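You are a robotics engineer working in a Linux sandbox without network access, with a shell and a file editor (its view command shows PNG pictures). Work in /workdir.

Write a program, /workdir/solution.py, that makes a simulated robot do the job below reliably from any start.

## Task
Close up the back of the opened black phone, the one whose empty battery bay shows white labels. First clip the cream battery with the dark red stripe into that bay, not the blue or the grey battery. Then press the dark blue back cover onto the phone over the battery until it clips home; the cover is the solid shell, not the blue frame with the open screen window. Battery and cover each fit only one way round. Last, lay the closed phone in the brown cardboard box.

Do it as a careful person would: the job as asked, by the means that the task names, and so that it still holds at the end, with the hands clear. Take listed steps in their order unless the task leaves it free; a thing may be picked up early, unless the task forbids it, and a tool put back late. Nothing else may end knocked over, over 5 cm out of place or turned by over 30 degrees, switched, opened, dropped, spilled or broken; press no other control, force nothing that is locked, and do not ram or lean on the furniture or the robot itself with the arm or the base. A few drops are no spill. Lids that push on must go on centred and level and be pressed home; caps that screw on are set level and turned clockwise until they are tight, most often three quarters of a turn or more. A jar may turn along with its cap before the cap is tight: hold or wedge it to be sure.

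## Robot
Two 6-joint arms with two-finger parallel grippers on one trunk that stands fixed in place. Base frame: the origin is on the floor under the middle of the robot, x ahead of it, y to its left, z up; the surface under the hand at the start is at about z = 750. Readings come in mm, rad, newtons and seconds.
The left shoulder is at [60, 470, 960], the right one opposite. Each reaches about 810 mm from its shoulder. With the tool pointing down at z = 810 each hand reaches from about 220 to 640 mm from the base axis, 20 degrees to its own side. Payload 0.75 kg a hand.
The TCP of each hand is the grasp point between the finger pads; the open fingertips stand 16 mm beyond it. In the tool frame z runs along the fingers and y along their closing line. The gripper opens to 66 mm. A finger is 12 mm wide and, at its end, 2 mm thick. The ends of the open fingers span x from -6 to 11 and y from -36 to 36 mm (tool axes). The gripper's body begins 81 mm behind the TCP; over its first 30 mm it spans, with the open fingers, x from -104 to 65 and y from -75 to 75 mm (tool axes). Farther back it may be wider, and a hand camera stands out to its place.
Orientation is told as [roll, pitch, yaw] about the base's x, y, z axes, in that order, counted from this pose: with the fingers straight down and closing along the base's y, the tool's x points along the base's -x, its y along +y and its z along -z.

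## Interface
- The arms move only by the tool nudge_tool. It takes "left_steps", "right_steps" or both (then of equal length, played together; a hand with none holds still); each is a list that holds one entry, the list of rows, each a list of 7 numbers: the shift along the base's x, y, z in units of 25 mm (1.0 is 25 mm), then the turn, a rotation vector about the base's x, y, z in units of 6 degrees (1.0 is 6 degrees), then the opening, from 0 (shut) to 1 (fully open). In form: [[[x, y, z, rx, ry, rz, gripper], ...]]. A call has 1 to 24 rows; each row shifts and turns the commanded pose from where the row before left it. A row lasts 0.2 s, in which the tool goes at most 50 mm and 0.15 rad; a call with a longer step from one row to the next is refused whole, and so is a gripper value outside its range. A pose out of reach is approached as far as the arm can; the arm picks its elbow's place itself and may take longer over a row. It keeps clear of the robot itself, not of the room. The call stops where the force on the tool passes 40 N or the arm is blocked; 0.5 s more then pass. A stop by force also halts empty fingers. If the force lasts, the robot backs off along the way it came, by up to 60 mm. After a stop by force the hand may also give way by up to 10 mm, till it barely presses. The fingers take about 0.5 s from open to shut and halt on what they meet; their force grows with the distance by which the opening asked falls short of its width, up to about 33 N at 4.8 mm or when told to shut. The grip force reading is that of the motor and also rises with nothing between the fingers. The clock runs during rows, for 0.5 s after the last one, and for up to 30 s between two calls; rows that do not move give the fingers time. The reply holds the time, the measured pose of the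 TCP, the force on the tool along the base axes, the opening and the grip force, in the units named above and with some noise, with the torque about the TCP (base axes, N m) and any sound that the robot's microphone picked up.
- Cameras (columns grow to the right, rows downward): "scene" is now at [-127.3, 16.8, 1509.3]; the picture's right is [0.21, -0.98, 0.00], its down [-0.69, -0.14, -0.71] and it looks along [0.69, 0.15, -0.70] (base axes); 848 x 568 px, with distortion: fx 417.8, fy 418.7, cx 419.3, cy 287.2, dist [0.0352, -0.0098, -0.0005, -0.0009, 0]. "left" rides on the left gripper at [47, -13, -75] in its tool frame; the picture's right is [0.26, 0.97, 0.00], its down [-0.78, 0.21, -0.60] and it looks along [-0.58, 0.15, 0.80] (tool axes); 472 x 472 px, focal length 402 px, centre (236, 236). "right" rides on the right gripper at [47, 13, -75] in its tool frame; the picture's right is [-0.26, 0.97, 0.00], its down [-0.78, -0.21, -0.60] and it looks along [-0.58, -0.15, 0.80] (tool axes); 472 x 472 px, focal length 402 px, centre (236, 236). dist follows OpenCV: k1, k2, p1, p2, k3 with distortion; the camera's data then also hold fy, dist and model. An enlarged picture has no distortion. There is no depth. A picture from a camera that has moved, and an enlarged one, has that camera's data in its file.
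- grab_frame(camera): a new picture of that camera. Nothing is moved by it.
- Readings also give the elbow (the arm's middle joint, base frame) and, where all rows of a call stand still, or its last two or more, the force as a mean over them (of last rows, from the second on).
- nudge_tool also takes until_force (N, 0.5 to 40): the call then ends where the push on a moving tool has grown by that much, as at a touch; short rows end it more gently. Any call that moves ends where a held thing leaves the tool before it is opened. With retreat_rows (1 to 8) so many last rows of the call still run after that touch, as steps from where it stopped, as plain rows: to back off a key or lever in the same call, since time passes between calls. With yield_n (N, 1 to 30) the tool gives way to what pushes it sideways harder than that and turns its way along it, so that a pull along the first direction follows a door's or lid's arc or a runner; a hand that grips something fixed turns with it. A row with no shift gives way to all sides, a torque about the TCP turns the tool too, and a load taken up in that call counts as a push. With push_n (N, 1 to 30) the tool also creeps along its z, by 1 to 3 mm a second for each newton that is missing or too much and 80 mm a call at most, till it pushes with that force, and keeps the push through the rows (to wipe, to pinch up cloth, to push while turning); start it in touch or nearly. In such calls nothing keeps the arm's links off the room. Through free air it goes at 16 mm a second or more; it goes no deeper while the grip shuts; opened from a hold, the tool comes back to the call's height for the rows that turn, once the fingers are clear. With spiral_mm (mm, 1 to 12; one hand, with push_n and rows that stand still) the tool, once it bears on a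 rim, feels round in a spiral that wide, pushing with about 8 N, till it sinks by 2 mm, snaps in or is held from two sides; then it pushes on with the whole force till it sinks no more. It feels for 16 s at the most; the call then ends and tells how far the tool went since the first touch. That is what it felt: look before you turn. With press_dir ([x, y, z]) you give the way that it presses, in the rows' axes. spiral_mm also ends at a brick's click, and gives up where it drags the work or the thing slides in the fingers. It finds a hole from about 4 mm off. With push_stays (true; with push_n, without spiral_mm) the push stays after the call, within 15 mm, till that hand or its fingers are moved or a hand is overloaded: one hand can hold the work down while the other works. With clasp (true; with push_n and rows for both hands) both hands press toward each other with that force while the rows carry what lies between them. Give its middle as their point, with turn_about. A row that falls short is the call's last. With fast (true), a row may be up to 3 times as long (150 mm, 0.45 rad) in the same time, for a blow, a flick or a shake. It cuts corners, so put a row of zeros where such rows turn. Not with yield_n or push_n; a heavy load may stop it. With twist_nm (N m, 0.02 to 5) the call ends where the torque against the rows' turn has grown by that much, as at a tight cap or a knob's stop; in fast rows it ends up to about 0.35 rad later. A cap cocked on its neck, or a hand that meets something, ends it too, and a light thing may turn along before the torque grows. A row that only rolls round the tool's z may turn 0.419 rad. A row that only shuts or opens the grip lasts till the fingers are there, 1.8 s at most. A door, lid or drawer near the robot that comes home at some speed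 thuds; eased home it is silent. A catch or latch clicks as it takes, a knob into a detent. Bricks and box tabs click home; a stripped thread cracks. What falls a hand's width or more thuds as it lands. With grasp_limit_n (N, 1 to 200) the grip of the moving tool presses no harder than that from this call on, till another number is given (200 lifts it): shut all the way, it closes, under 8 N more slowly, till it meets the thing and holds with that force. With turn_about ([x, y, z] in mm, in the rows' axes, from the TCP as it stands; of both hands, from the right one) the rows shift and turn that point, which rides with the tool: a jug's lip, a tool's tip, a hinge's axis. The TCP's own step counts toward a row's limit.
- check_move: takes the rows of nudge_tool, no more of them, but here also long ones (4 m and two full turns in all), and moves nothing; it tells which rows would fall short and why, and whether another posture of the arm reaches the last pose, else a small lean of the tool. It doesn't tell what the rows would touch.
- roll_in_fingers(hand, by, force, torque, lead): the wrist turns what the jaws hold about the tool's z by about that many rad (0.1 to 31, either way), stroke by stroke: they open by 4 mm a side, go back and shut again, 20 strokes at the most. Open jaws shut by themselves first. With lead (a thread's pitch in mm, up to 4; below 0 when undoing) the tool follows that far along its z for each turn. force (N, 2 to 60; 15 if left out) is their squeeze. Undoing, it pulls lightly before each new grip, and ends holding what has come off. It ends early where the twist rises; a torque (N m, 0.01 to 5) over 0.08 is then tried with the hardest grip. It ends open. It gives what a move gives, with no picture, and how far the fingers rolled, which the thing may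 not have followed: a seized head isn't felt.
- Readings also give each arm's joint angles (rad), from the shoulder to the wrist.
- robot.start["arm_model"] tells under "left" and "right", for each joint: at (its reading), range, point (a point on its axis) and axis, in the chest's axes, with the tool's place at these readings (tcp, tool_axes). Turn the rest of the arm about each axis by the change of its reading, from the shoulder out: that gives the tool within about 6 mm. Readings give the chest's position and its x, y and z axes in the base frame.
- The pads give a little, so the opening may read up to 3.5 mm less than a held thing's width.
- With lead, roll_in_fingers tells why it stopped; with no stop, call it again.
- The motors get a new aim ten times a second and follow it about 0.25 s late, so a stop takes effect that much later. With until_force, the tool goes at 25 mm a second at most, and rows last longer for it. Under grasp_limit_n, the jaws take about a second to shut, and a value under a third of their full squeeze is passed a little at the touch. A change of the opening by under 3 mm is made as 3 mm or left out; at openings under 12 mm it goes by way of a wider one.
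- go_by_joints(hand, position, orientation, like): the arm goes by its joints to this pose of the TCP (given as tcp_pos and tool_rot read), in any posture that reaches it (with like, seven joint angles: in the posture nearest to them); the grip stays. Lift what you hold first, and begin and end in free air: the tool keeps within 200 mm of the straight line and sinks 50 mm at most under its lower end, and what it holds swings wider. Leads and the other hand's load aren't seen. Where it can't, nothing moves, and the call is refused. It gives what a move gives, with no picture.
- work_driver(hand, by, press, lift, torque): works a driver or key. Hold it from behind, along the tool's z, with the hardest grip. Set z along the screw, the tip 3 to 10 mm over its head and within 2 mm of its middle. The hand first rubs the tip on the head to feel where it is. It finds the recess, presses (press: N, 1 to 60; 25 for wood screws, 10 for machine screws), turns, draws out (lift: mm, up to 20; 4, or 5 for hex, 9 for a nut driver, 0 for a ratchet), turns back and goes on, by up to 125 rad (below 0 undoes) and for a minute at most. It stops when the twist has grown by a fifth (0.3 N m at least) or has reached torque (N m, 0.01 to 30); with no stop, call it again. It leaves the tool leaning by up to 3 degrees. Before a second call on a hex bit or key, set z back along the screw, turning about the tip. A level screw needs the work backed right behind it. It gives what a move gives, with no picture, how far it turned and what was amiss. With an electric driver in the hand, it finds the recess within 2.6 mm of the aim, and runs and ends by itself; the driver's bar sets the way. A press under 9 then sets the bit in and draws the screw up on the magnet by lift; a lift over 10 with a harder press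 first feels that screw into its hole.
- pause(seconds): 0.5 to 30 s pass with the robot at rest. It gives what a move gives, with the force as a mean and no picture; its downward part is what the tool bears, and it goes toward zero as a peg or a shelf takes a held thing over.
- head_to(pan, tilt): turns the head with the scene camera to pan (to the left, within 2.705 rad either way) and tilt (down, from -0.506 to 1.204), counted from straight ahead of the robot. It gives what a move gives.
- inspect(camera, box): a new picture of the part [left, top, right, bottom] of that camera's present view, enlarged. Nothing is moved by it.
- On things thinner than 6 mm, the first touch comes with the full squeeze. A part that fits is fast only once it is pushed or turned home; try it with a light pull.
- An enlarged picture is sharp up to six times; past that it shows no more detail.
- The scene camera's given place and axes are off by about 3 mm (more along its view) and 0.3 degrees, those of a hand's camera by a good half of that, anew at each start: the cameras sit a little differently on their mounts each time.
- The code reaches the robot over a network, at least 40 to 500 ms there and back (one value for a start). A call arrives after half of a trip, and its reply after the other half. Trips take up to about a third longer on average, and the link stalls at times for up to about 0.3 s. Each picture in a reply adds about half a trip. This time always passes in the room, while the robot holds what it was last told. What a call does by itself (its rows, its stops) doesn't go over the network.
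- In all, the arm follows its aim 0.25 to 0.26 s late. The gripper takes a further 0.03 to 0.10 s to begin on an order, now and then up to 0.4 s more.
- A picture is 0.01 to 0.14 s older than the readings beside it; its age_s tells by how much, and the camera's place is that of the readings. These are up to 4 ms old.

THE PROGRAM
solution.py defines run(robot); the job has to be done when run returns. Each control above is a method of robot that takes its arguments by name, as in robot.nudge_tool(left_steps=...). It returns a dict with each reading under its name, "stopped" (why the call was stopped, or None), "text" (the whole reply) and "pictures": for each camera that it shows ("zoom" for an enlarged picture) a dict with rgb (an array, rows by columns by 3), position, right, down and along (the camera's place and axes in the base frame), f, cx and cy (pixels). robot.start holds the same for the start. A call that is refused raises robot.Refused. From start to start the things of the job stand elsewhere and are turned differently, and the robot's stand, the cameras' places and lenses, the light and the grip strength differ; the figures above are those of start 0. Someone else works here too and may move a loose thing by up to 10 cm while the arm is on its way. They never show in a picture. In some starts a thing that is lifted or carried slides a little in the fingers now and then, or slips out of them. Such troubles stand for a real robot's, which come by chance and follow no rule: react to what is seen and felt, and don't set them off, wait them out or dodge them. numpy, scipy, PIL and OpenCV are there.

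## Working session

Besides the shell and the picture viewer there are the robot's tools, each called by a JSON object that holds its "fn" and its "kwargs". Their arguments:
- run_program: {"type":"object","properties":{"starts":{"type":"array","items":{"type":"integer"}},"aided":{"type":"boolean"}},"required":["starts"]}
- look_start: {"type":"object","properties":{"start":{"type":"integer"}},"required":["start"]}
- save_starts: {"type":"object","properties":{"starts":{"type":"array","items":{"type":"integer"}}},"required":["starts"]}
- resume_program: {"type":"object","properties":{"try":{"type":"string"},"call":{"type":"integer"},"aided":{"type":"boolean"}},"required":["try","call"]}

Start 0 reads:
time: 0.0
left_tcp_pos: [363.4, 207.2, 1004.4]
left_tool_rot: [0.008, 0.007, -0.002]
left_contact_force: [0.4, -0.3, -0.3]
left_torque: [-0.01, -0.01, 0.02]
left_opening: 66.1
left_grip_force: 0.0
left_joint angles: [0.714, 0.161, 0.0, 1.553, -0.002, 1.44, 0.712]
left_elbow: [141.0, 400.0, 1247.1]
right_tcp_pos: [322.7, -146.5, 1021.6]
right_tool_rot: [-0.007, 0.005, 0.002]
right_contact_force: [-1.4, -0.2, -0.3]
right_torque: [0.0, 0.0, -0.05]
right_opening: 66.1
right_grip_force: 0.2
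right_joint angles: [0.888, 0.204, 0.0, 1.435, 0.0, 1.511, 0.887]
right_elbow: [135.1, -376.8, 1242.1]
chest position: [-0.0, 0.1, 959.9]
chest axes: [[1.0, 0.0, 0.0], [0.0, 1.0, 0.0], [0.0, 0.0, 1.0]]
head pan, tilt: [0.206, 0.782]
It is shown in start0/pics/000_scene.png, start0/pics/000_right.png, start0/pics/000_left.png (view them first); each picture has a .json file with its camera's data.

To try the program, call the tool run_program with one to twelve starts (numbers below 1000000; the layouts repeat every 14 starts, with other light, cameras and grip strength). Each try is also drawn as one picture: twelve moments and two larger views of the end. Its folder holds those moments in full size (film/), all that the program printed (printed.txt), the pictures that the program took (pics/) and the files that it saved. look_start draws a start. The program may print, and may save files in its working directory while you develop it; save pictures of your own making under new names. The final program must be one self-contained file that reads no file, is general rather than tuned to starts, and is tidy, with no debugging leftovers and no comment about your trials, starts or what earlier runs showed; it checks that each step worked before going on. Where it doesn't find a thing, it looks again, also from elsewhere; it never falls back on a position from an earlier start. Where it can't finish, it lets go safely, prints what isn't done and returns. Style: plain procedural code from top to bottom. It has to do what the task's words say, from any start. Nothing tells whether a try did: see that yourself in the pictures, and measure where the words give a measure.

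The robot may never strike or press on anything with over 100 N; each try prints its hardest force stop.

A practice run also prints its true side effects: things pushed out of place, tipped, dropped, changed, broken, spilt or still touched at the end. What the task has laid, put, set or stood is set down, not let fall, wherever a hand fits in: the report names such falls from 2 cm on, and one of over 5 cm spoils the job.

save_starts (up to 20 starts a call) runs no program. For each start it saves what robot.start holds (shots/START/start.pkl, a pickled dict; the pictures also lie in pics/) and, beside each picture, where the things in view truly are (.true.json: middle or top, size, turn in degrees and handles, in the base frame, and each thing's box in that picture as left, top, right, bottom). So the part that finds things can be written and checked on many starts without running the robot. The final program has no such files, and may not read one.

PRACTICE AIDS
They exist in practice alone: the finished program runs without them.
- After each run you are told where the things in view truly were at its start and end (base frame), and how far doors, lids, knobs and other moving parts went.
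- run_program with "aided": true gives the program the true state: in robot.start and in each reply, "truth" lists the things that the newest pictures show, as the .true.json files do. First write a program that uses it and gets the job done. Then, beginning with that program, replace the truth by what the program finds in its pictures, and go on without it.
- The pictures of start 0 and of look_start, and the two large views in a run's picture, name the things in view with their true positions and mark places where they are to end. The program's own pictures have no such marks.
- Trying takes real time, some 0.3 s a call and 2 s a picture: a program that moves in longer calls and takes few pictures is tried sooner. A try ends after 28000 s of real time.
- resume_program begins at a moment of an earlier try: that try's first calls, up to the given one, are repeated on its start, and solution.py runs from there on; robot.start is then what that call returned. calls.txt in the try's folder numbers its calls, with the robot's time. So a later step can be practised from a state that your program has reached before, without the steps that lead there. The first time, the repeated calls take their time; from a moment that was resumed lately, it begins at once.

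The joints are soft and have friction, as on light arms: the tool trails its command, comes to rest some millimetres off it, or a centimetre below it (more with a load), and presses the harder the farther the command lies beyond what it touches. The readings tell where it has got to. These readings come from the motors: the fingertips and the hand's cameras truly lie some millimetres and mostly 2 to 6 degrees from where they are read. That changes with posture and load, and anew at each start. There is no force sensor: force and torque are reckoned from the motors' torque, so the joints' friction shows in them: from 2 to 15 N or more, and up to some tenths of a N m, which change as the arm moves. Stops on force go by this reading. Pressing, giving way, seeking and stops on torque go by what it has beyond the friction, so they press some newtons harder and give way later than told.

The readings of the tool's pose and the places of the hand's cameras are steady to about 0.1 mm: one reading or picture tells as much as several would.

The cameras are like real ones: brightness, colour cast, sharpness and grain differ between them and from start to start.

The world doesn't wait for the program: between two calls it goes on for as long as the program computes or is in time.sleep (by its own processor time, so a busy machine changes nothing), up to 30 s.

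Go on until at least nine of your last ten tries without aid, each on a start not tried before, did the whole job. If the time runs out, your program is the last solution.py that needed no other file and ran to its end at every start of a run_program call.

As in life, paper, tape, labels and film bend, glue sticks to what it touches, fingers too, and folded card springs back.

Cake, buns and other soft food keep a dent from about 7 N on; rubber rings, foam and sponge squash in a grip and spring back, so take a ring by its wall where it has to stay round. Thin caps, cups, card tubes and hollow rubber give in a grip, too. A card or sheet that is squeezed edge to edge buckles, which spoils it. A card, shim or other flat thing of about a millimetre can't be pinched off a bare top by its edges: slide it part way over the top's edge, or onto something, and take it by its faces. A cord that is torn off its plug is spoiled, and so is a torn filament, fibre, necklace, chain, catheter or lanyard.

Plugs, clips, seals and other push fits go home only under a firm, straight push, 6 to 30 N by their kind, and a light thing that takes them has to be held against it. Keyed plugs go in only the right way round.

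```bash
cd /workdir; ls -laR . | head -50; cat start0/pics/*.json; nproc; free -g; python3 -V; pip list 2>/dev/null
```

```text
.:
total 16
drwxr-xr-x  4 agent agent 4096 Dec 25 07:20 .
drwxr-xr-x 22 root  root  4096 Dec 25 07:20 ..
drwxr-xr-x  2 agent agent 4096 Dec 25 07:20 pics
drwxr-xr-x  3 agent agent 4096 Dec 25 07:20 start0

./pics:
total 8
drwxr-xr-x 2 agent agent 4096 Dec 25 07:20 .
drwxr-xr-x 4 agent agent 4096 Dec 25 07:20 ..

./start0:
total 12
drwxr-xr-x 3 agent agent 4096 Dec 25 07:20 .
drwxr-xr-x 4 agent agent 4096 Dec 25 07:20 ..
drwxr-xr-x 2 agent agent 4096 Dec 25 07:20 pics

./start0/pics:
total 1344
drwxr-xr-x 2 agent agent   4096 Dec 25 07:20 .
drwxr-xr-x 3 agent agent   4096 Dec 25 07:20 ..
-rw-r--r-- 1 agent agent    194 Jan  1  1970 000_left.json
-rw-r--r-- 1 agent agent 322230 Jan  1  1970 000_left.png
-rw-r--r-- 1 agent agent    198 Jan  1  1970 000_right.json
-rw-r--r-- 1 agent agent 375486 Jan  1  1970 000_right.png
-rw-r--r-- 1 agent agent    275 Jan  1  1970 000_scene.json
-rw-r--r-- 1 agent agent 653170 Jan  1  1970 000_scene.png
{"position": [317.1, 194.6, 1080.2], "right": [-0.2543, 0.967, 0.012], "down": [0.7809, 0.1979, 0.5925], "along": [0.5705, 0.1601, -0.8055], "f": 401.8, "cx": 236.0, "cy": 236.0, "age_s": 0.039}{"position": [276.2, -133.7, 1097.1], "right": [0.2552, 0.9669, -0.0075], "down": [0.7789, -0.201, 0.5941], "along": [0.5729, -0.1574, -0.8044], "f": 401.8, "cx": 236.0, "cy": 236.0, "age_s": 0.038}{"position": [-127.3, 16.8, 1509.3], "right": [0.2053, -0.9787, 0.0], "down": [-0.6894, -0.1446, -0.7098], "along": [0.6947, 0.1457, -0.7044], "f": 417.8, "cx": 419.3, "cy": 287.2, "fy": 418.7, "dist": [0.0352, -0.0098, -0.0005, -0.0009, 0], "model": "radial", "age_s": 0.04}2
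               total        used        free      shared  buff/cache   available
Mem:               3           0           3           0           0           3
Swap:              0           0           0
Python 3.13.15
```

View /workdir/start0/pics/000_scene.png

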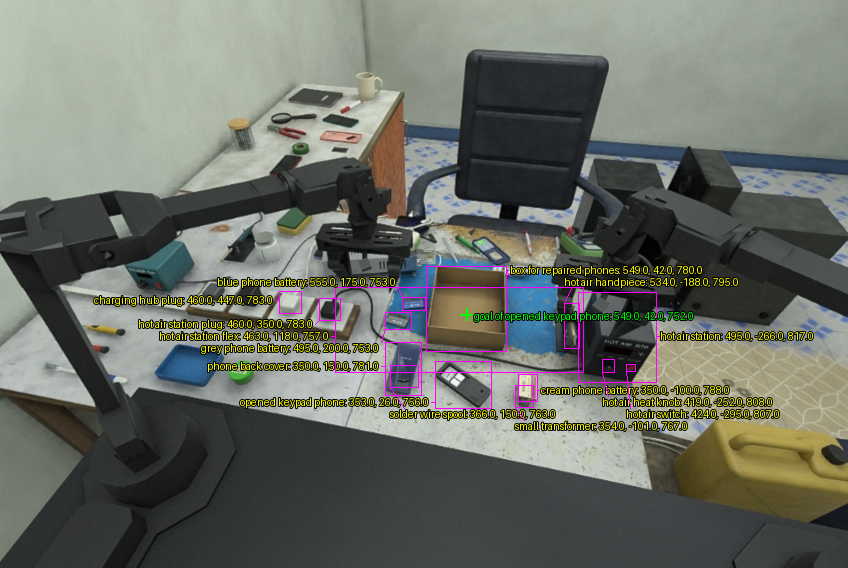

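View /workdir/start0/pics/000_right.png

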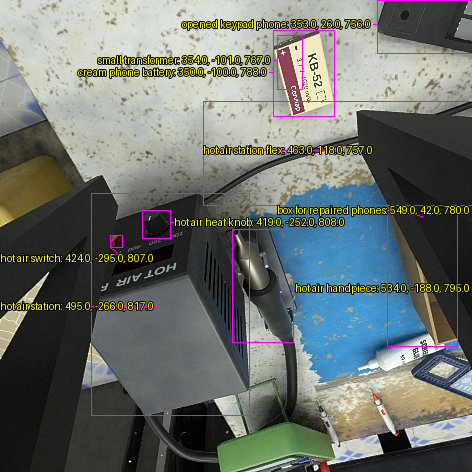

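View /workdir/start0/pics/000_left.png

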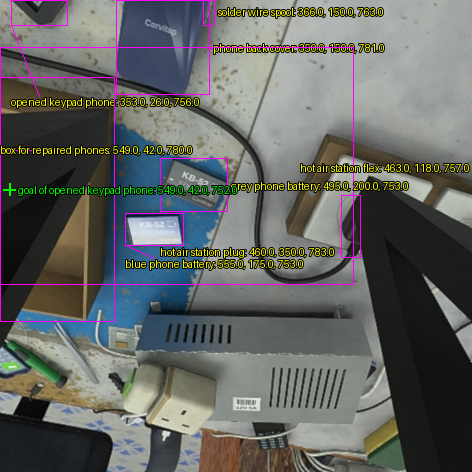

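{"fn": "save_starts", "kwargs": {"starts": [0,1,2,3,4,5,6,7,8,9,10,11,12,13]}}

```text
shots/0: start.pkl, pics/000_scene.true.json, pics/000_right.true.json, pics/000_left.true.json
shots/1: start.pkl, pics/000_scene.true.json, pics/000_right.true.json, pics/000_left.true.json
shots/2: start.pkl, pics/000_scene.true.json, pics/000_right.true.json, pics/000_left.true.json
shots/3: start.pkl, pics/000_scene.true.json, pics/000_right.true.json, pics/000_left.true.json
shots/4: start.pkl, pics/000_scene.true.json, pics/000_right.true.json, pics/000_left.true.json
shots/5: start.pkl, pics/000_scene.true.json, pics/000_right.true.json, pics/000_left.true.json
shots/6: start.pkl, pics/000_scene.true.json, pics/000_right.true.json, pics/000_left.true.json
shots/7: start.pkl, pics/000_scene.true.json, pics/000_right.true.json, pics/000_left.true.json
shots/8: start.pkl, pics/000_scene.true.json, pics/000_right.true.json, pics/000_left.true.json
shots/9: start.pkl, pics/000_scene.true.json, pics/000_right.true.json, pics/000_left.true.json
shots/10: start.pkl, pics/000_scene.true.json, pics/000_right.true.json, pics/000_left.true.json
shots/11: start.pkl, pics/000_scene.true.json, pics/000_right.true.json, pics/000_left.true.json
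shots/12: start.pkl, pics/000_scene.true.json, pics/000_right.true.json, pics/000_left.true.json
shots/13: start.pkl, pics/000_scene.true.json, pics/000_right.true.json, pics/000_left.true.json
```

```bash
cd /workdir; ls -R shots | head -30; python3 -c "
import numpy, scipy, cv2, PIL
print(numpy.__version__, scipy.__version__, cv2.__version__, PIL.__version__)
import matplotlib"
```

```text
shots:
0
1
10
11
12
13
2
3
4
5
6
7
8
9

shots/0:
pics
start.pkl

shots/0/pics:
000_left.json
000_left.png
000_left.true.json
000_right.json
000_right.png
000_right.true.json
000_scene.json
000_scene.png
000_scene.true.json
2.3.5 1.16.1 4.12.0 12.3.0Traceback (most recent call last):
  File "<string>", line 4, in <module>
    import matplotlib
ModuleNotFoundError: No module named 'matplotlib'
```

```bash
cd /workdir; cat shots/0/pics/000_scene.true.json; echo; python3 -c "
import pickle
s=pickle.load(open('shots/0/start.pkl','rb'))
for k,v in s.items():
    if k=='pictures':
        for c,p in v.items(): print(c,{a:(b if a!='rgb' else b.shape) for a,b in p.items()})
    else: print(k,':',v)
"
```

```text
{"time_s": 0.0, "things": [{"name": "opened keypad phone", "centre": [353.0, 26.0, 756.0], "size": [47.0, 114.0, 10.0], "yaw": 151.0, "tilt": 1, "foot_top_z": [750.0, 761.0], "box": [435, 361, 491, 408]}, {"name": "box for repaired phones", "top": [549.0, 42.0, 752.0], "size": [190.0, 160.0], "yaw": -176.0}, {"name": "phone back cover", "centre": [350.0, 150.0, 781.0], "size": [52.0, 119.0, 7.0], "yaw": 90.0, "tilt": 0, "foot_top_z": [777.0, 784.0], "box": [385, 342, 421, 395]}, {"name": "cream phone battery", "centre": [350.0, -100.0, 788.0], "size": [34.0, 53.0, 5.0], "yaw": 90.0, "tilt": 0, "foot_top_z": [785.0, 790.0], "box": [518, 374, 537, 401]}, {"name": "solder wire spool",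 "centre": [366.0, 150.0, 763.0], "size": [57.0, 88.0, 27.0], "yaw": 90.0, "tilt": 0, "foot_top_z": [750.0, 777.0], "box": [390, 365, 418, 387]}, {"name": "hot air heat knob", "centre": [419.0, -252.0, 808.0], "handles": [[418.0, -252.0, 808.0]], "moves": "turns", "axis": [1.0, 0.0, 0.0], "pivot": [427.0, -252.0, 808.0], "now": -0.0, "shut_open": [-120.0, 120.0], "box": [602, 359, 614, 372]}, {"name": "small transformer", "centre": [354.0, -101.0, 767.0], "size": [31.0, 53.0, 35.0], "yaw": 90.0, "tilt": 0, "foot_top_z": [750.0, 785.0], "box": [515, 385, 533, 407]}, {"name": "hot air station plug", "centre": [460.0, 350.0, 783.0], "size": [36.0, 40.0, 43.0], "yaw": 90.0, "tilt": 0, "foot_top_z": [761.0, 804.0], "box": [319, 298, 340, 320]}, {"name": "hot air switch", "centre": [424.0, -295.0, 807.0], "handles": [[422.0, -295.0, 807.0]], "moves": "turns", "axis": [0.0, -1.0, 0.0], "pivot": [427.0, -295.0, 808.0], "now": 12.0, "shut_open": [12.0, -12.0], "box": [626, 364, 635, 371]}, {"name": "hot air station flex", "centre": [463.0, 118.0, 757.0], "corners": [[435.0, -215.0, 764.0], [435.0, -215.0, 764.0], [573.0, 324.0, 756.0], [493.0, 350.0, 794.0]], "top_z": 794.0, "box": [335, 287, 583, 372]}, {"name": "grey phone battery", "centre": [495.0, 200.0, 753.0], "size": [34.0, 53.0, 5.0], "yaw": 172.0, "tilt": 0, "foot_top_z": [750.0, 755.0], "box": [385, 312, 411, 329]}, {"name": "hot air station", "centre": [495.0, -266.0, 817.0], "size": [100.0, 136.0, 135.0], "yaw": -90.0, "tilt": 0, "foot_top_z": [750.0, 885.0], "box": [578, 292, 656, 382]}, {"name": "blue phone battery", "centre": [555.0, 175.0, 753.0], "size": [34.0, 53.0, 5.0], "yaw": -160.0, "tilt": 0, "foot_top_z": [750.0, 755.0], "box": [402, 297, 425, 310]}, {"name": "hot air handpiece", "centre": [534.0, -188.0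, 795.0], "size": [184.0, 32.0, 32.0], "yaw": -180.0, "tilt": 15, "foot_top_z": [756.0, 834.0], "box": [564, 303, 579, 348]}, {"name": "charging hub plug", "centre": [460.0, 447.0, 783.0], "size": [36.0, 40.0, 43.0], "yaw": 90.0, "tilt": 0, "foot_top_z": [761.0, 804.0], "box": [279, 291, 301, 313]}, {"name": "box for repaired phones", "centre": [549.0, 42.0, 780.0], "size": [200.0, 170.0, 60.0], "yaw": -176.0, "tilt": 0, "foot_top_z": [750.0, 810.0], "box": [426, 266, 506, 351]}]}
stopped : None
text : time: 0.0
left_tcp_pos: [363.4, 207.2, 1004.4]
left_tool_rot: [0.008, 0.007, -0.002]
left_contact_force: [0.4, -0.3, -0.3]
left_torque: [-0.01, -0.01, 0.02]
left_opening: 66.1
left_grip_force: 0.0
left_joint angles: [0.714, 0.161, 0.0, 1.553, -0.002, 1.44, 0.712]
left_elbow: [141.0, 400.0, 1247.1]
right_tcp_pos: [322.7, -146.5, 1021.6]
right_tool_rot: [-0.007, 0.005, 0.002]
right_contact_force: [-1.4, -0.2, -0.3]
right_torque: [0.0, 0.0, -0.05]
right_opening: 66.1
right_grip_force: 0.2
right_joint angles: [0.888, 0.204, 0.0, 1.435, 0.0, 1.511, 0.887]
right_elbow: [135.1, -376.8, 1242.1]
chest position: [-0.0, 0.1, 959.9]
chest axes: [[1.0, 0.0, 0.0], [0.0, 1.0, 0.0], [0.0, 0.0, 1.0]]
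head pan, tilt: [0.206, 0.782]
time : 0.0
left_tcp_pos : [363.4, 207.2, 1004.4]
left_tool_rot : [0.008, 0.007, -0.002]
left_contact_force : [0.4, -0.3, -0.3]
left_torque : [-0.01, -0.01, 0.02]
left_opening : 66.1
left_grip_force : 0.0
left_joint angles : [0.714, 0.161, 0.0, 1.553, -0.002, 1.44, 0.712]
left_elbow : [141.0, 400.0, 1247.1]
right_tcp_pos : [322.7, -146.5, 1021.6]
right_tool_rot : [-0.007, 0.005, 0.002]
right_contact_force : [-1.4, -0.2, -0.3]
right_torque : [0.0, 0.0, -0.05]
right_opening : 66.1
right_grip_force : 0.2
right_joint angles : [0.888, 0.204, 0.0, 1.435, 0.0, 1.511, 0.887]
right_elbow : [135.1, -376.8, 1242.1]
chest position : [-0.0, 0.1, 959.9]
chest axes : [[1.0, 0.0, 0.0], [0.0, 1.0, 0.0], [0.0, 0.0, 1.0]]
head pan, tilt : [0.206, 0.782]
scene {'position': array([-127.3,   16.8, 1509.3]), 'right': array([ 0.2053, -0.9787,  0.    ]), 'down': array([-0.6894, -0.1446, -0.7098]), 'along': array([ 0.6947,  0.1457, -0.7044]), 'f': 417.8, 'cx': 419.3, 'cy': 287.2, 'fy': 418.7, 'dist': array([ 0.0352, -0.0098, -0.0005, -0.0009,  0.    ]), 'model': 'radial', 'age_s': 0.04, 'rgb': (568, 848, 3)}
right {'position': array([ 276.2, -133.7, 1097.1]), 'right': array([ 0.2552,  0.9669, -0.0075]), 'down': array([ 0.7789, -0.201 ,  0.5941]), 'along': array([ 0.5729, -0.1574, -0.8044]), 'f': 401.8, 'cx': 236.0, 'cy': 236.0, 'age_s': 0.038, 'rgb': (472, 472, 3)}
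left {'position': array([ 317.1,  194.6, 1080.2]), 'right': array([-0.2543,  0.967 ,  0.012 ]), 'down': array([0.7809, 0.1979, 0.5925]), 'along': array([ 0.5705,  0.1601, -0.8055]), 'f': 401.8, 'cx': 236.0, 'cy': 236.0, 'age_s': 0.039, 'rgb': (472, 472, 3)}
arm_model : {'left': {'at': [0.71401, 0.16057, 0.0, 1.55299, -0.00122, 1.44042, 0.71175], 'range': [[-3.05433, 3.05433], [-1.81514, 1.22173], [0.0, 0.0], [0.03491, 3.10669], [-3.05433, 3.05433], [-1.8326, 2.19911], [-3.05433, 3.05433]], 'point': [[60.0, 470.0, -48.0], [60.0, 470.0, 0.0], [60.0, 470.0, 0.0], [140.7, 400.1, 286.6], [290.3, 270.5, 258.2], [365.1, 205.6, 243.9], [364.2, 206.6, 139.2]], 'axis': [[0.0, 0.0, -1.0], [0.6549, 0.7557, 0.0], [0.0, 0.0, 0.0], [0.6549, 0.7557, 0.0], [-0.748, 0.6482, 0.1423], [0.655, 0.7556, 0.0012], [0.0086, -0.009, 0.9999]], 'slides': [False, False, False, False, False, False, False], 'tcp': [363.4, 207.4, 44.2], 'tool_axes': [[-1.0, 0.0016, 0.0078], [0.0017, 1.0, 0.009], [-0.0078, 0.009, -0.9999]]}, 'right': {'at': [0.8889, 0.2049, 0.0, 1.43396, -0.00035, 1.5118, 0.88715], 'range': [[-3.05433, 3.05433], [-1.81514, 1.22173], [0.0, 0.0], [0.03491, 3.10669], [-3.05433, 3.05433], [-1.8326, 2.19911], [-3.05433, 3.05433]], 'point': [[60.0, -470.0, -48.1], [60.0, -470.0, 0.0], [60.0, -470.0, 0.0], [135.2, -377.4, 281.6], [261.0, -222.4, 268.0], [323.8, -145.0, 261.2], [323.3, -145.7, 156.5]], 'axis': [[0.0, 0.0, 1.0], [-0.7764, 0.6302, 0.0], [0.0, 0.0, 0.0], [-0.7764, 0.6302, 0.0], [0.6288, 0.7746, -0.068], [-0.7764, 0.6302, -0.0004], [-0.0054, -0.0073, -1.0]], 'slides': [False, False, False, False, False, False, False], 'tcp': [322.8, -146.4, 61.5], 'tool_axes': [[-1.0, -0.001, 0.0046], [-0.001, 1.0, -0.0073], [-0.0046, -0.0073, -1.0]]}}
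```

```bash
cd /workdir; mkdir -p tmp; python3 -c "
import cv2, numpy as np
ims=[cv2.imread(f'shots/{i}/pics/000_scene.png') for i in range(14)]
print([i.shape for i in ims])
for k in range(0,14,4):
    g=[cv2.resize(i,(848,568)) for i in ims[k:k+4]]
    while len(g)<4: g.append(np.zeros_like(g[0]))
    cv2.imwrite(f'tmp/scenes{k//4}.png',np.vstack([np.hstack(g[:2]),np.hstack(g[2:])]))
"
```

```text
[(568, 848, 3), (568, 848, 3), (568, 848, 3), (568, 848, 3), (568, 848, 3), (568, 848, 3), (568, 848, 3), (568, 848, 3), (568, 848, 3), (568, 848, 3), (568, 848, 3), (568, 848, 3), (568, 848, 3), (568, 848, 3)]
```

View /workdir/tmp/scenes0.png

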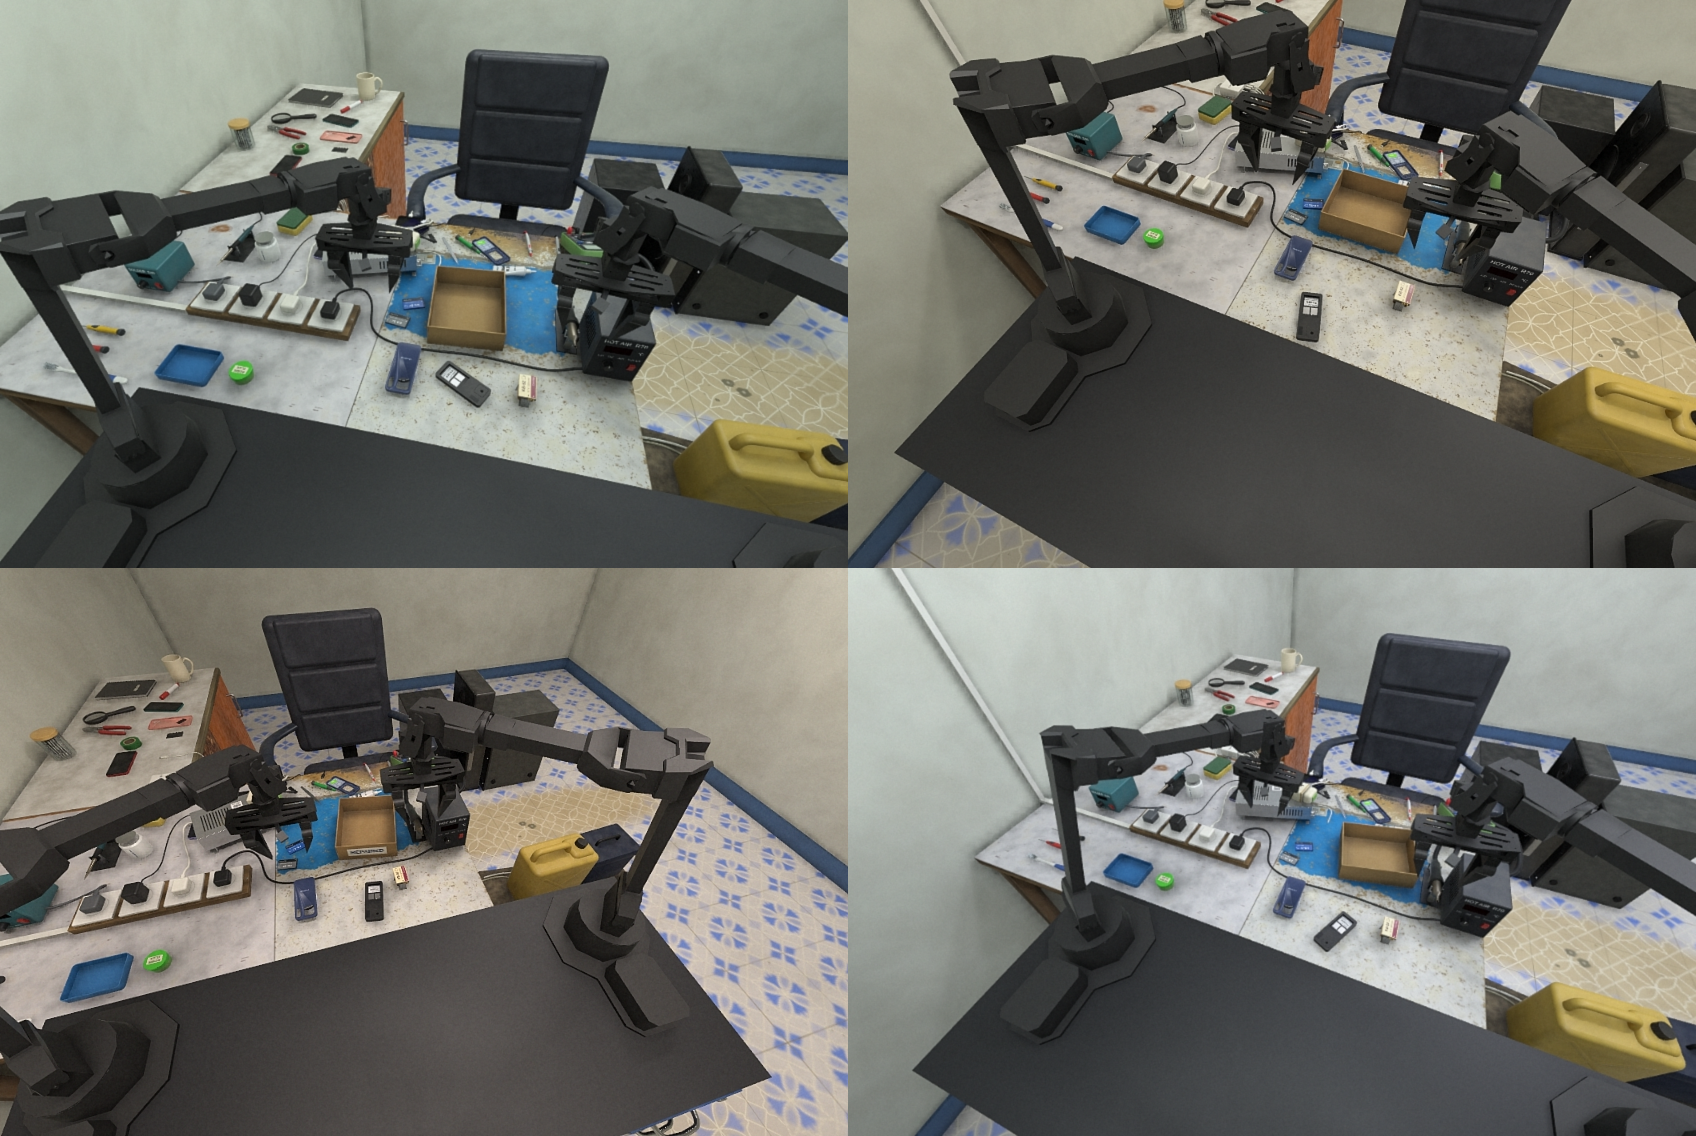

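View /workdir/tmp/scenes1.png

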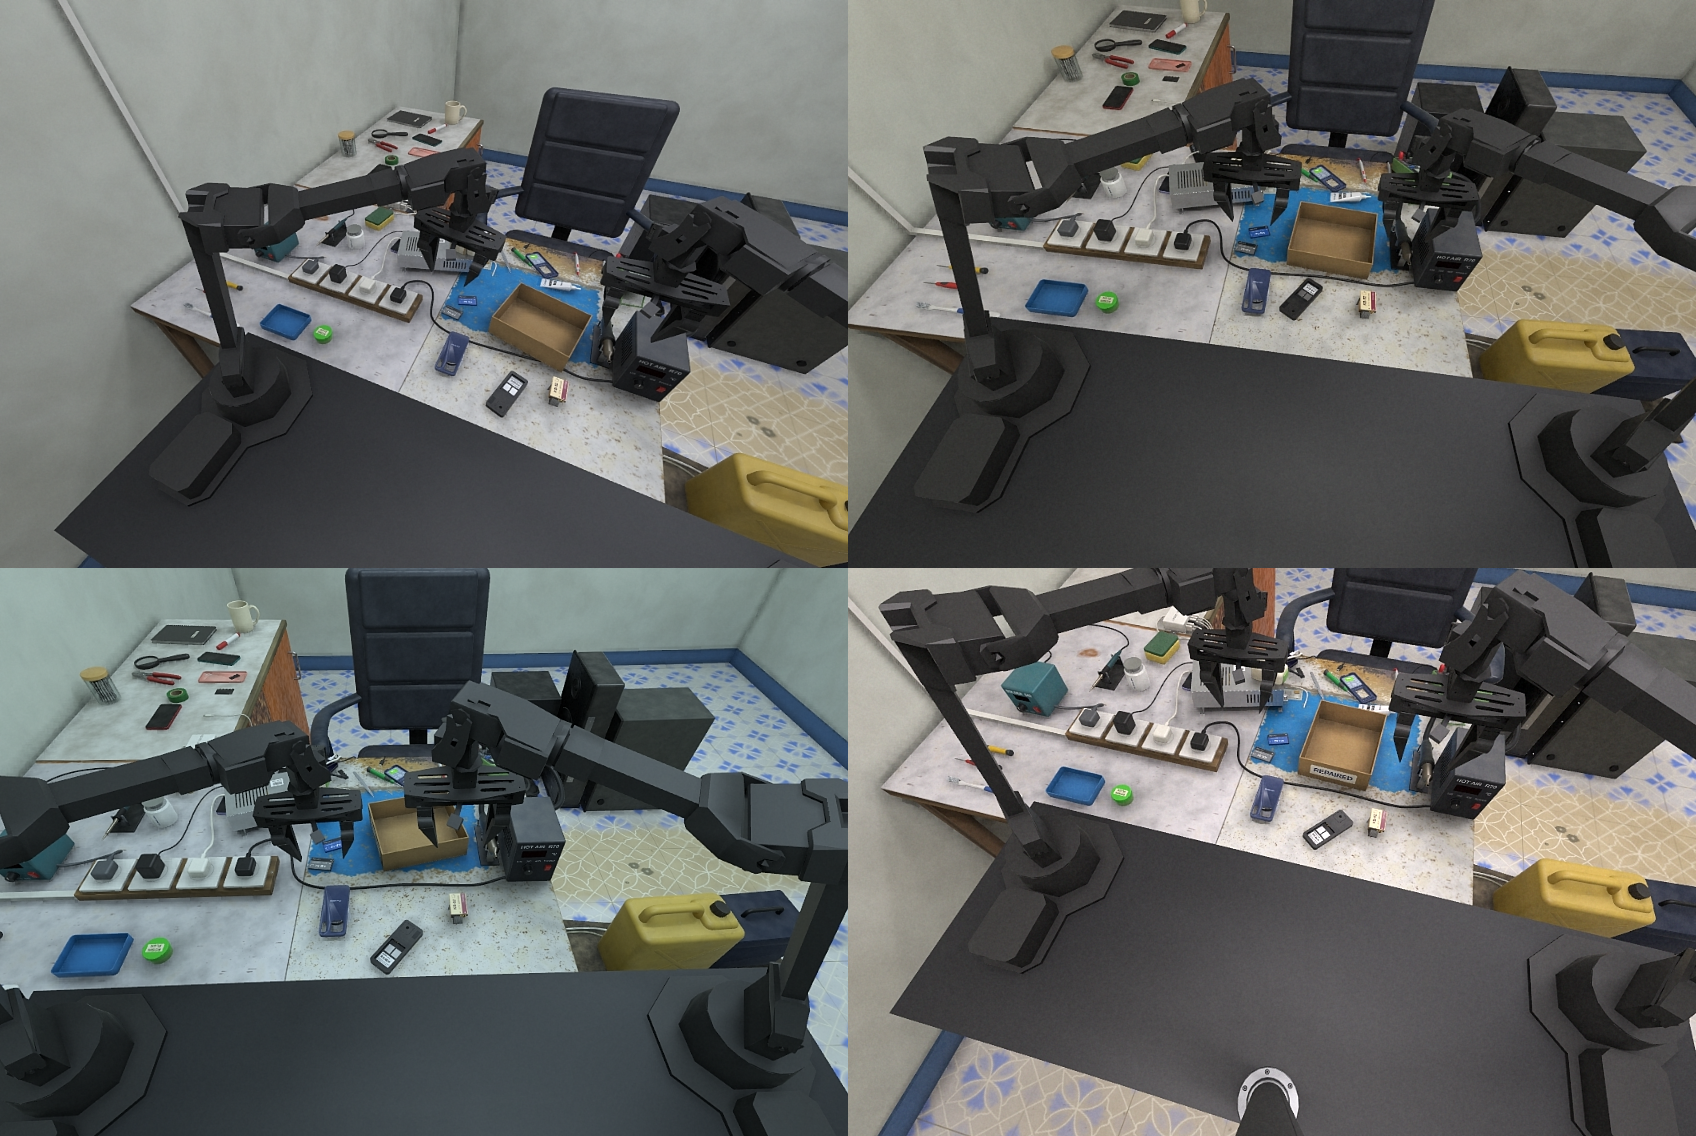

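```bash
cd /workdir; python3 -c "
import json,pickle
for i in range(14):
    s=pickle.load(open(f'shots/{i}/start.pkl','rb'))
    print('==',i,s['left_tcp_pos'],s['right_tcp_pos'],s['head pan, tilt'],s['pictures']['scene']['position'],s['pictures']['scene']['f'],s['pictures']['left']['f'], s['chest position'])
    T={}
    for c in ['scene','left','right']:
        for t in json.load(open(f'shots/{i}/pics/000_{c}.true.json'))['things']:
            if 'centre' in t and 'size' in t: T[t['name']]=t
    for n in ['opened keypad phone','cream phone battery','small transformer','phone back cover','solder wire spool','box for repaired phones','grey phone battery','blue phone battery','hot air station']:
        if n in T: t=T.pop(n); print('   ',n,t['centre'],t['size'],t['yaw'],t['tilt'],t['foot_top_z'])
    print('   others',[(n,t['centre']) for n,t in T.items() if 'plug' not in n and 'hot air' not in n])
"
```

```text
== 0 [363.4, 207.2, 1004.4] [322.7, -146.5, 1021.6] [0.206, 0.782] [-127.3   16.8 1509.3] 417.8 401.8 [-0.0, 0.1, 959.9]
    opened keypad phone [353.0, 26.0, 756.0] [47.0, 114.0, 10.0] 151.0 1 [750.0, 761.0]
    cream phone battery [350.0, -100.0, 788.0] [34.0, 53.0, 5.0] 90.0 0 [785.0, 790.0]
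    small transformer [354.0, -101.0, 767.0] [31.0, 53.0, 35.0] 90.0 0 [750.0, 785.0]
    phone back cover [350.0, 150.0, 781.0] [52.0, 119.0, 7.0] 90.0 0 [777.0, 784.0]
    solder wire spool [366.0, 150.0, 763.0] [57.0, 88.0, 27.0] 90.0 0 [750.0, 777.0]
    box for repaired phones [549.0, 42.0, 780.0] [200.0, 170.0, 60.0] -176.0 0 [750.0, 810.0]
    grey phone battery [495.0, 200.0, 753.0] [34.0, 53.0, 5.0] 172.0 0 [750.0, 755.0]
    blue phone battery [555.0, 175.0, 753.0] [34.0, 53.0, 5.0] -160.0 0 [750.0, 755.0]
    hot air station [495.0, -266.0, 817.0] [100.0, 136.0, 135.0] -90.0 0 [750.0, 885.0]
   others []
== 1 [352.8, 224.2, 1055.4] [348.3, -60.8, 1004.2] [0.412, 0.974] [-141.8   28.4 1494.5] 401.0 401.8 [0.1, 0.1, 960.2]
    opened keypad phone [285.0, 116.0, 756.0] [47.0, 114.0, 10.0] 105.0 1 [750.0, 761.0]
    cream phone battery [400.0, -50.0, 788.0] [34.0, 53.0, 5.0] 90.0 0 [785.0, 790.0]
    small transformer [405.0, -50.0, 767.0] [31.0, 53.0, 35.0] 90.0 0 [750.0, 785.0]
    phone back cover [400.0, 200.0, 781.0] [52.0, 119.0, 7.0] 90.0 0 [777.0, 784.0]
    solder wire spool [415.0, 200.0, 763.0] [57.0, 88.0, 27.0] 90.0 0 [750.0, 777.0]
    box for repaired phones [615.0, 85.0, 780.0] [200.0, 170.0, 60.0] 90.0 0 [750.0, 810.0]
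    grey phone battery [545.0, 250.0, 753.0] [34.0, 53.0, 5.0] 172.0 0 [750.0, 755.0]
    blue phone battery [605.0, 225.0, 753.0] [34.0, 53.0, 5.0] -160.0 0 [750.0, 755.0]
    hot air station [545.0, -216.0, 817.0] [100.0, 136.0, 135.0] -90.0 0 [750.0, 885.0]
   others []
== 2 [332.3, 122.5, 990.4] [322.5, -147.1, 1034.2] [-0.26, 0.906] [-134.3  -19.3 1499.6] 320.7 401.8 [0.2, -0.0, 960.0]
    opened keypad phone [311.0, -18.0, 756.0] [47.0, 114.0, 10.0] 81.0 1 [750.0, 761.0]
    cream phone battery [350.0, -100.0, 788.0] [34.0, 53.0, 5.0] 90.0 0 [785.0, 790.0]
    small transformer [354.0, -101.0, 767.0] [31.0, 53.0, 35.0] 90.0 0 [750.0, 785.0]
    phone back cover [350.0, 150.0, 781.0] [52.0, 119.0, 7.0] 90.0 0 [777.0, 784.0]
    solder wire spool [366.0, 150.0, 763.0] [57.0, 88.0, 27.0] 90.0 0 [750.0, 777.0]
    box for repaired phones [557.0, -44.0, 780.0] [200.0, 170.0, 60.0] -10.0 0 [750.0, 810.0]
    grey phone battery [495.0, 200.0, 753.0] [34.0, 53.0, 5.0] 172.0 0 [750.0, 755.0]
    blue phone battery [555.0, 175.0, 753.0] [34.0, 53.0, 5.0] -160.0 0 [750.0, 755.0]
    hot air station [495.0, -266.0, 817.0] [100.0, 136.0, 135.0] -90.0 0 [750.0, 885.0]
   others []
== 3 [434.9, 251.4, 984.1] [332.3, -121.5, 1027.6] [0.382, 0.846] [-134.3   29.3 1504.2] 338.4 401.8 [-0.0, 0.0, 960.1]
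    opened keypad phone [313.0, 17.0, 756.0] [47.0, 114.0, 10.0] 64.0 1 [750.0, 761.0]
    cream phone battery [350.0, -100.0, 788.0] [34.0, 53.0, 5.0] 90.0 0 [785.0, 790.0]
    small transformer [354.0, -101.0, 767.0] [31.0, 53.0, 35.0] 90.0 0 [750.0, 785.0]
    phone back cover [350.0, 150.0, 781.0] [52.0, 119.0, 7.0] 90.0 0 [777.0, 784.0]
    solder wire spool [366.0, 150.0, 763.0] [57.0, 88.0, 27.0] 90.0 0 [750.0, 777.0]
    grey phone battery [495.0, 200.0, 753.0] [34.0, 53.0, 5.0] 172.0 0 [750.0, 755.0]
    blue phone battery [555.0, 175.0, 753.0] [34.0, 53.0, 5.0] -160.0 0 [750.0, 755.0]
    hot air station [495.0, -266.0, 817.0] [100.0, 136.0, 135.0] -90.0 0 [750.0, 885.0]
   others [('cream socket adaptor', [689.0, 233.0, 841.0]), ('steel power unit', [680.0, 311.0, 786.0])]
== 4 [316.8, 159.2, 1071.8] [325.7, -139.5, 1063.3] [0.408, 0.789] [-132.5   32.2 1508.7] 352.1 401.8 [0.1, 0.2, 960.1]
    opened keypad phone [313.0, 2.0, 756.0] [47.0, 114.0, 10.0] 72.0 1 [750.0, 761.0]
    cream phone battery [350.0, -100.0, 788.0] [34.0, 53.0, 5.0] 90.0 0 [785.0, 790.0]
    small transformer [354.0, -101.0, 767.0] [31.0, 53.0, 35.0] 90.0 0 [750.0, 785.0]
    phone back cover [350.0, 150.0, 781.0] [52.0, 119.0, 7.0] 90.0 0 [777.0, 784.0]
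    solder wire spool [366.0, 150.0, 763.0] [57.0, 88.0, 27.0] 90.0 0 [750.0, 777.0]
    box for repaired phones [522.0, -28.0, 785.0] [200.0, 170.0, 60.0] 76.0 4 [750.0, 821.0]
    grey phone battery [495.0, 200.0, 753.0] [34.0, 53.0, 5.0] 172.0 0 [750.0, 755.0]
    blue phone battery [555.0, 175.0, 753.0] [34.0, 53.0, 5.0] -160.0 0 [750.0, 755.0]
    hot air station [495.0, -266.0, 817.0] [100.0, 136.0, 135.0] -90.0 0 [750.0, 885.0]
   others []
== 5 [340.0, 100.2, 1026.1] [377.6, -179.4, 988.6] [0.134, 0.962] [-135.6    9.6 1495.5] 381.7 401.8 [0.0, 0.0, 960.0]
    opened keypad phone [358.0, -4.0, 756.0] [47.0, 114.0, 10.0] 58.0 1 [750.0, 761.0]
    cream phone battery [350.0, -150.0, 788.0] [34.0, 53.0, 5.0] 90.0 0 [785.0, 790.0]
    small transformer [355.0, -150.0, 767.0] [31.0, 53.0, 35.0] 90.0 0 [750.0, 785.0]
    phone back cover [350.0, 100.0, 781.0] [52.0, 119.0, 7.0] 90.0 0 [777.0, 784.0]
    solder wire spool [366.0, 100.0, 763.0] [57.0, 88.0, 27.0] 90.0 0 [750.0, 777.0]
    box for repaired phones [532.0, -66.0, 780.0] [200.0, 170.0, 60.0] 85.0 0 [750.0, 810.0]
    grey phone battery [495.0, 150.0, 753.0] [34.0, 53.0, 5.0] 172.0 0 [750.0, 755.0]
    blue phone battery [555.0, 125.0, 753.0] [34.0, 53.0, 5.0] -160.0 0 [750.0, 755.0]
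    hot air station [495.0, -316.0, 817.0] [100.0, 136.0, 135.0] -90.0 0 [750.0, 885.0]
   others []
== 6 [324.6, 141.5, 995.6] [279.1, -78.5, 1067.2] [-0.035, 0.857] [-129.3   -2.7 1503.4] 422.7 401.8 [-0.1, 0.0, 960.0]
    opened keypad phone [278.0, 25.0, 756.0] [47.0, 114.0, 10.0] -129.0 1 [750.0, 761.0]
    cream phone battery [350.0, -100.0, 788.0] [34.0, 53.0, 5.0] 90.0 0 [785.0, 790.0]
    small transformer [354.0, -101.0, 767.0] [31.0, 53.0, 35.0] 90.0 0 [750.0, 785.0]
    phone back cover [350.0, 150.0, 781.0] [52.0, 119.0, 7.0] 90.0 0 [777.0, 784.0]
    solder wire spool [366.0, 150.0, 763.0] [57.0, 88.0, 27.0] 90.0 0 [750.0, 777.0]
    box for repaired phones [575.0, -22.0, 780.0] [200.0, 170.0, 60.0] -77.0 0 [750.0, 810.0]
    grey phone battery [495.0, 200.0, 753.0] [34.0, 53.0, 5.0] 172.0 0 [750.0, 755.0]
    blue phone battery [555.0, 175.0, 753.0] [34.0, 53.0, 5.0] -160.0 0 [750.0, 755.0]
    hot air station [495.0, -266.0, 817.0] [100.0, 136.0, 135.0] -90.0 0 [750.0, 885.0]
   others []
== 7 [367.6, 199.2, 1024.1] [271.9, -101.8, 1070.3] [0.258, 1.089] [-145.3   16.3 1486.8] 380.8 401.8 [-0.1, 0.1, 960.0]
    opened keypad phone [319.0, 0.0, 756.0] [47.0, 114.0, 10.0] -130.0 1 [750.0, 761.0]
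    cream phone battery [350.0, -100.0, 788.0] [34.0, 53.0, 5.0] 90.0 0 [785.0, 790.0]
    small transformer [354.0, -101.0, 767.0] [31.0, 53.0, 35.0] 90.0 0 [750.0, 785.0]
    phone back cover [350.0, 150.0, 781.0] [52.0, 119.0, 7.0] 90.0 0 [777.0, 784.0]
    solder wire spool [366.0, 150.0, 763.0] [57.0, 88.0, 27.0] 90.0 0 [750.0, 777.0]
    box for repaired phones [554.0, 12.0, 780.0] [200.0, 170.0, 60.0] -3.0 0 [750.0, 810.0]
    grey phone battery [495.0, 200.0, 753.0] [34.0, 53.0, 5.0] 172.0 0 [750.0, 755.0]
    blue phone battery [555.0, 175.0, 753.0] [34.0, 53.0, 5.0] -160.0 0 [750.0, 755.0]
    hot air station [495.0, -266.0, 817.0] [100.0, 136.0, 135.0] -90.0 0 [750.0, 885.0]
   others [('cream socket adaptor', [689.0, 233.0, 841.0])]
== 8 [339.5, 101.6, 1012.3] [319.0, -154.0, 1035.6] [0.023, 0.955] [-134.7    1.7 1496. ] 380.9 401.8 [-0.1, 0.1, 960.0]
    opened keypad phone [268.0, -12.0, 756.0] [47.0, 114.0, 10.0] 107.0 1 [750.0, 761.0]
    cream phone battery [350.0, -150.0, 788.0] [34.0, 53.0, 5.0] 90.0 0 [785.0, 790.0]
    small transformer [354.0, -151.0, 767.0] [31.0, 53.0, 35.0] 90.0 0 [750.0, 785.0]
    phone back cover [350.0, 100.0, 781.0] [52.0, 119.0, 7.0] 90.0 0 [777.0, 784.0]
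    solder wire spool [366.0, 100.0, 763.0] [57.0, 88.0, 27.0] 90.0 0 [750.0, 777.0]
    box for repaired phones [574.0, -39.0, 780.0] [200.0, 170.0, 60.0] 174.0 0 [750.0, 810.0]
    grey phone battery [495.0, 150.0, 753.0] [34.0, 53.0, 5.0] 172.0 0 [750.0, 755.0]
    blue phone battery [555.0, 125.0, 753.0] [34.0, 53.0, 5.0] -160.0 0 [750.0, 755.0]
    hot air station [495.0, -316.0, 817.0] [100.0, 136.0, 135.0] -90.0 0 [750.0, 885.0]
   others []
== 9 [330.6, 127.5, 1049.6] [271.0, -102.9, 1063.6] [0.157, 1.005] [-138.6   10.8 1492.3] 362.5 401.8 [-0.1, -0.2, 959.8]
    opened keypad phone [287.0, 9.0, 756.0] [47.0, 114.0, 10.0] -37.0 1 [750.0, 761.0]
    cream phone battery [350.0, -100.0, 788.0] [34.0, 53.0, 5.0] 90.0 0 [785.0, 790.0]
    small transformer [354.0, -101.0, 767.0] [31.0, 53.0, 35.0] 90.0 0 [750.0, 785.0]
    phone back cover [350.0, 150.0, 781.0] [52.0, 119.0, 7.0] 90.0 0 [777.0, 784.0]
    solder wire spool [366.0, 150.0, 763.0] [57.0, 88.0, 27.0] 90.0 0 [750.0, 777.0]
    box for repaired phones [557.0, -8.0, 780.0] [200.0, 170.0, 60.0] -63.0 0 [750.0, 810.0]
    grey phone battery [495.0, 200.0, 753.0] [34.0, 53.0, 5.0] 172.0 0 [750.0, 755.0]
    blue phone battery [555.0, 175.0, 753.0] [34.0, 53.0, 5.0] -160.0 0 [750.0, 755.0]
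    hot air station [495.0, -266.0, 817.0] [100.0, 136.0, 135.0] -90.0 0 [750.0, 885.0]
   others []
== 10 [325.6, 138.3, 1032.5] [338.1, -105.7, 1034.6] [-0.178, 1.012] [-139.2  -12.2 1491.9] 436.5 401.8 [0.1, 0.0, 960.0]
    opened keypad phone [263.0, 4.0, 756.0] [47.0, 114.0, 10.0] 125.0 1 [750.0, 761.0]
    cream phone battery [350.0, -100.0, 788.0] [34.0, 53.0, 5.0] 90.0 0 [785.0, 790.0]
    small transformer [355.0, -100.0, 767.0] [31.0, 53.0, 35.0] 90.0 0 [750.0, 785.0]
    phone back cover [350.0, 150.0, 781.0] [52.0, 119.0, 7.0] 90.0 0 [777.0, 784.0]
    solder wire spool [365.0, 150.0, 763.0] [57.0, 88.0, 27.0] 90.0 0 [750.0, 777.0]
    box for repaired phones [550.0, 38.0, 780.0] [200.0, 170.0, 60.0] -180.0 0 [750.0, 810.0]
    grey phone battery [495.0, 200.0, 753.0] [34.0, 53.0, 5.0] 172.0 0 [750.0, 755.0]
    blue phone battery [555.0, 175.0, 753.0] [34.0, 53.0, 5.0] -160.0 0 [750.0, 755.0]
    hot air station [495.0, -266.0, 817.0] [100.0, 136.0, 135.0] -90.0 0 [750.0, 885.0]
   others []
== 11 [335.1, 116.2, 997.3] [323.7, -143.8, 1045.4] [-0.169, 0.916] [-133.5  -12.5 1498.8] 427.6 401.8 [0.0, 0.0, 959.9]
    opened keypad phone [358.0, -21.0, 756.0] [47.0, 114.0, 10.0] 92.0 1 [750.0, 761.0]
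    cream phone battery [400.0, -150.0, 788.0] [34.0, 53.0, 5.0] 90.0 0 [785.0, 790.0]
    small transformer [404.0, -151.0, 767.0] [31.0, 53.0, 35.0] 90.0 0 [750.0, 785.0]
    phone back cover [400.0, 100.0, 781.0] [52.0, 119.0, 7.0] 90.0 0 [777.0, 784.0]
    solder wire spool [416.0, 100.0, 763.0] [57.0, 88.0, 27.0] 90.0 0 [750.0, 777.0]
    box for repaired phones [594.0, -57.0, 785.0] [200.0, 170.0, 60.0] -21.0 3 [750.0, 821.0]
    grey phone battery [545.0, 150.0, 753.0] [34.0, 53.0, 5.0] 172.0 0 [750.0, 755.0]
    blue phone battery [605.0, 125.0, 753.0] [34.0, 53.0, 5.0] -160.0 0 [750.0, 755.0]
    hot air station [545.0, -316.0, 817.0] [100.0, 136.0, 135.0] -90.0 0 [750.0, 885.0]
   others [('green flux lid', [330.0, 430.0, 771.0])]
== 12 [323.0, 145.2, 1044.2] [264.6, -118.8, 1070.8] [0.136, 0.834] [-128.7   10.7 1505.1] 385.0 401.8 [-0.1, 0.0, 960.0]
    opened keypad phone [297.0, 64.0, 756.0] [47.0, 114.0, 10.0] 76.0 1 [750.0, 761.0]
    cream phone battery [350.0, -100.0, 788.0] [34.0, 53.0, 5.0] 90.0 0 [785.0, 790.0]
    small transformer [354.0, -101.0, 767.0] [31.0, 53.0, 35.0] 90.0 0 [750.0, 785.0]
    phone back cover [350.0, 150.0, 781.0] [52.0, 119.0, 7.0] 90.0 0 [777.0, 784.0]
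    solder wire spool [366.0, 150.0, 763.0] [57.0, 88.0, 27.0] 90.0 0 [750.0, 777.0]
    box for repaired phones [535.0, 0.0, 780.0] [200.0, 170.0, 60.0] 96.0 0 [750.0, 810.0]
    grey phone battery [495.0, 200.0, 753.0] [34.0, 53.0, 5.0] 172.0 0 [750.0, 755.0]
    blue phone battery [555.0, 175.0, 753.0] [34.0, 53.0, 5.0] -160.0 0 [750.0, 755.0]
    hot air station [495.0, -266.0, 817.0] [100.0, 136.0, 135.0] -90.0 0 [750.0, 885.0]
   others []
== 13 [359.7, 213.9, 1041.8] [282.8, -65.5, 1074.0] [0.005, 1.098] [-1.4370e+02  4.0000e-01  1.4864e+03] 394.6 401.8 [0.2, -0.0, 960.0]
    opened keypad phone [330.0, 14.0, 756.0] [47.0, 114.0, 10.0] 89.0 1 [750.0, 761.0]
    cream phone battery [350.0, -50.0, 788.0] [34.0, 53.0, 5.0] 90.0 0 [785.0, 790.0]
    small transformer [354.0, -51.0, 767.0] [31.0, 53.0, 35.0] 90.0 0 [750.0, 785.0]
    phone back cover [350.0, 200.0, 781.0] [52.0, 119.0, 7.0] 90.0 0 [777.0, 784.0]
    solder wire spool [366.0, 200.0, 763.0] [57.0, 88.0, 27.0] 90.0 0 [750.0, 777.0]
    box for repaired phones [506.0, 11.0, 785.0] [200.0, 170.0, 60.0] -87.0 3 [750.0, 819.0]
    grey phone battery [495.0, 250.0, 753.0] [34.0, 53.0, 5.0] 172.0 0 [750.0, 755.0]
    blue phone battery [555.0, 225.0, 753.0] [34.0, 53.0, 5.0] -160.0 0 [750.0, 755.0]
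    hot air station [495.0, -216.0, 817.0] [100.0, 136.0, 135.0] -90.0 0 [750.0, 885.0]
   others [('cream socket adaptor', [689.0, 283.0, 841.0])]
```

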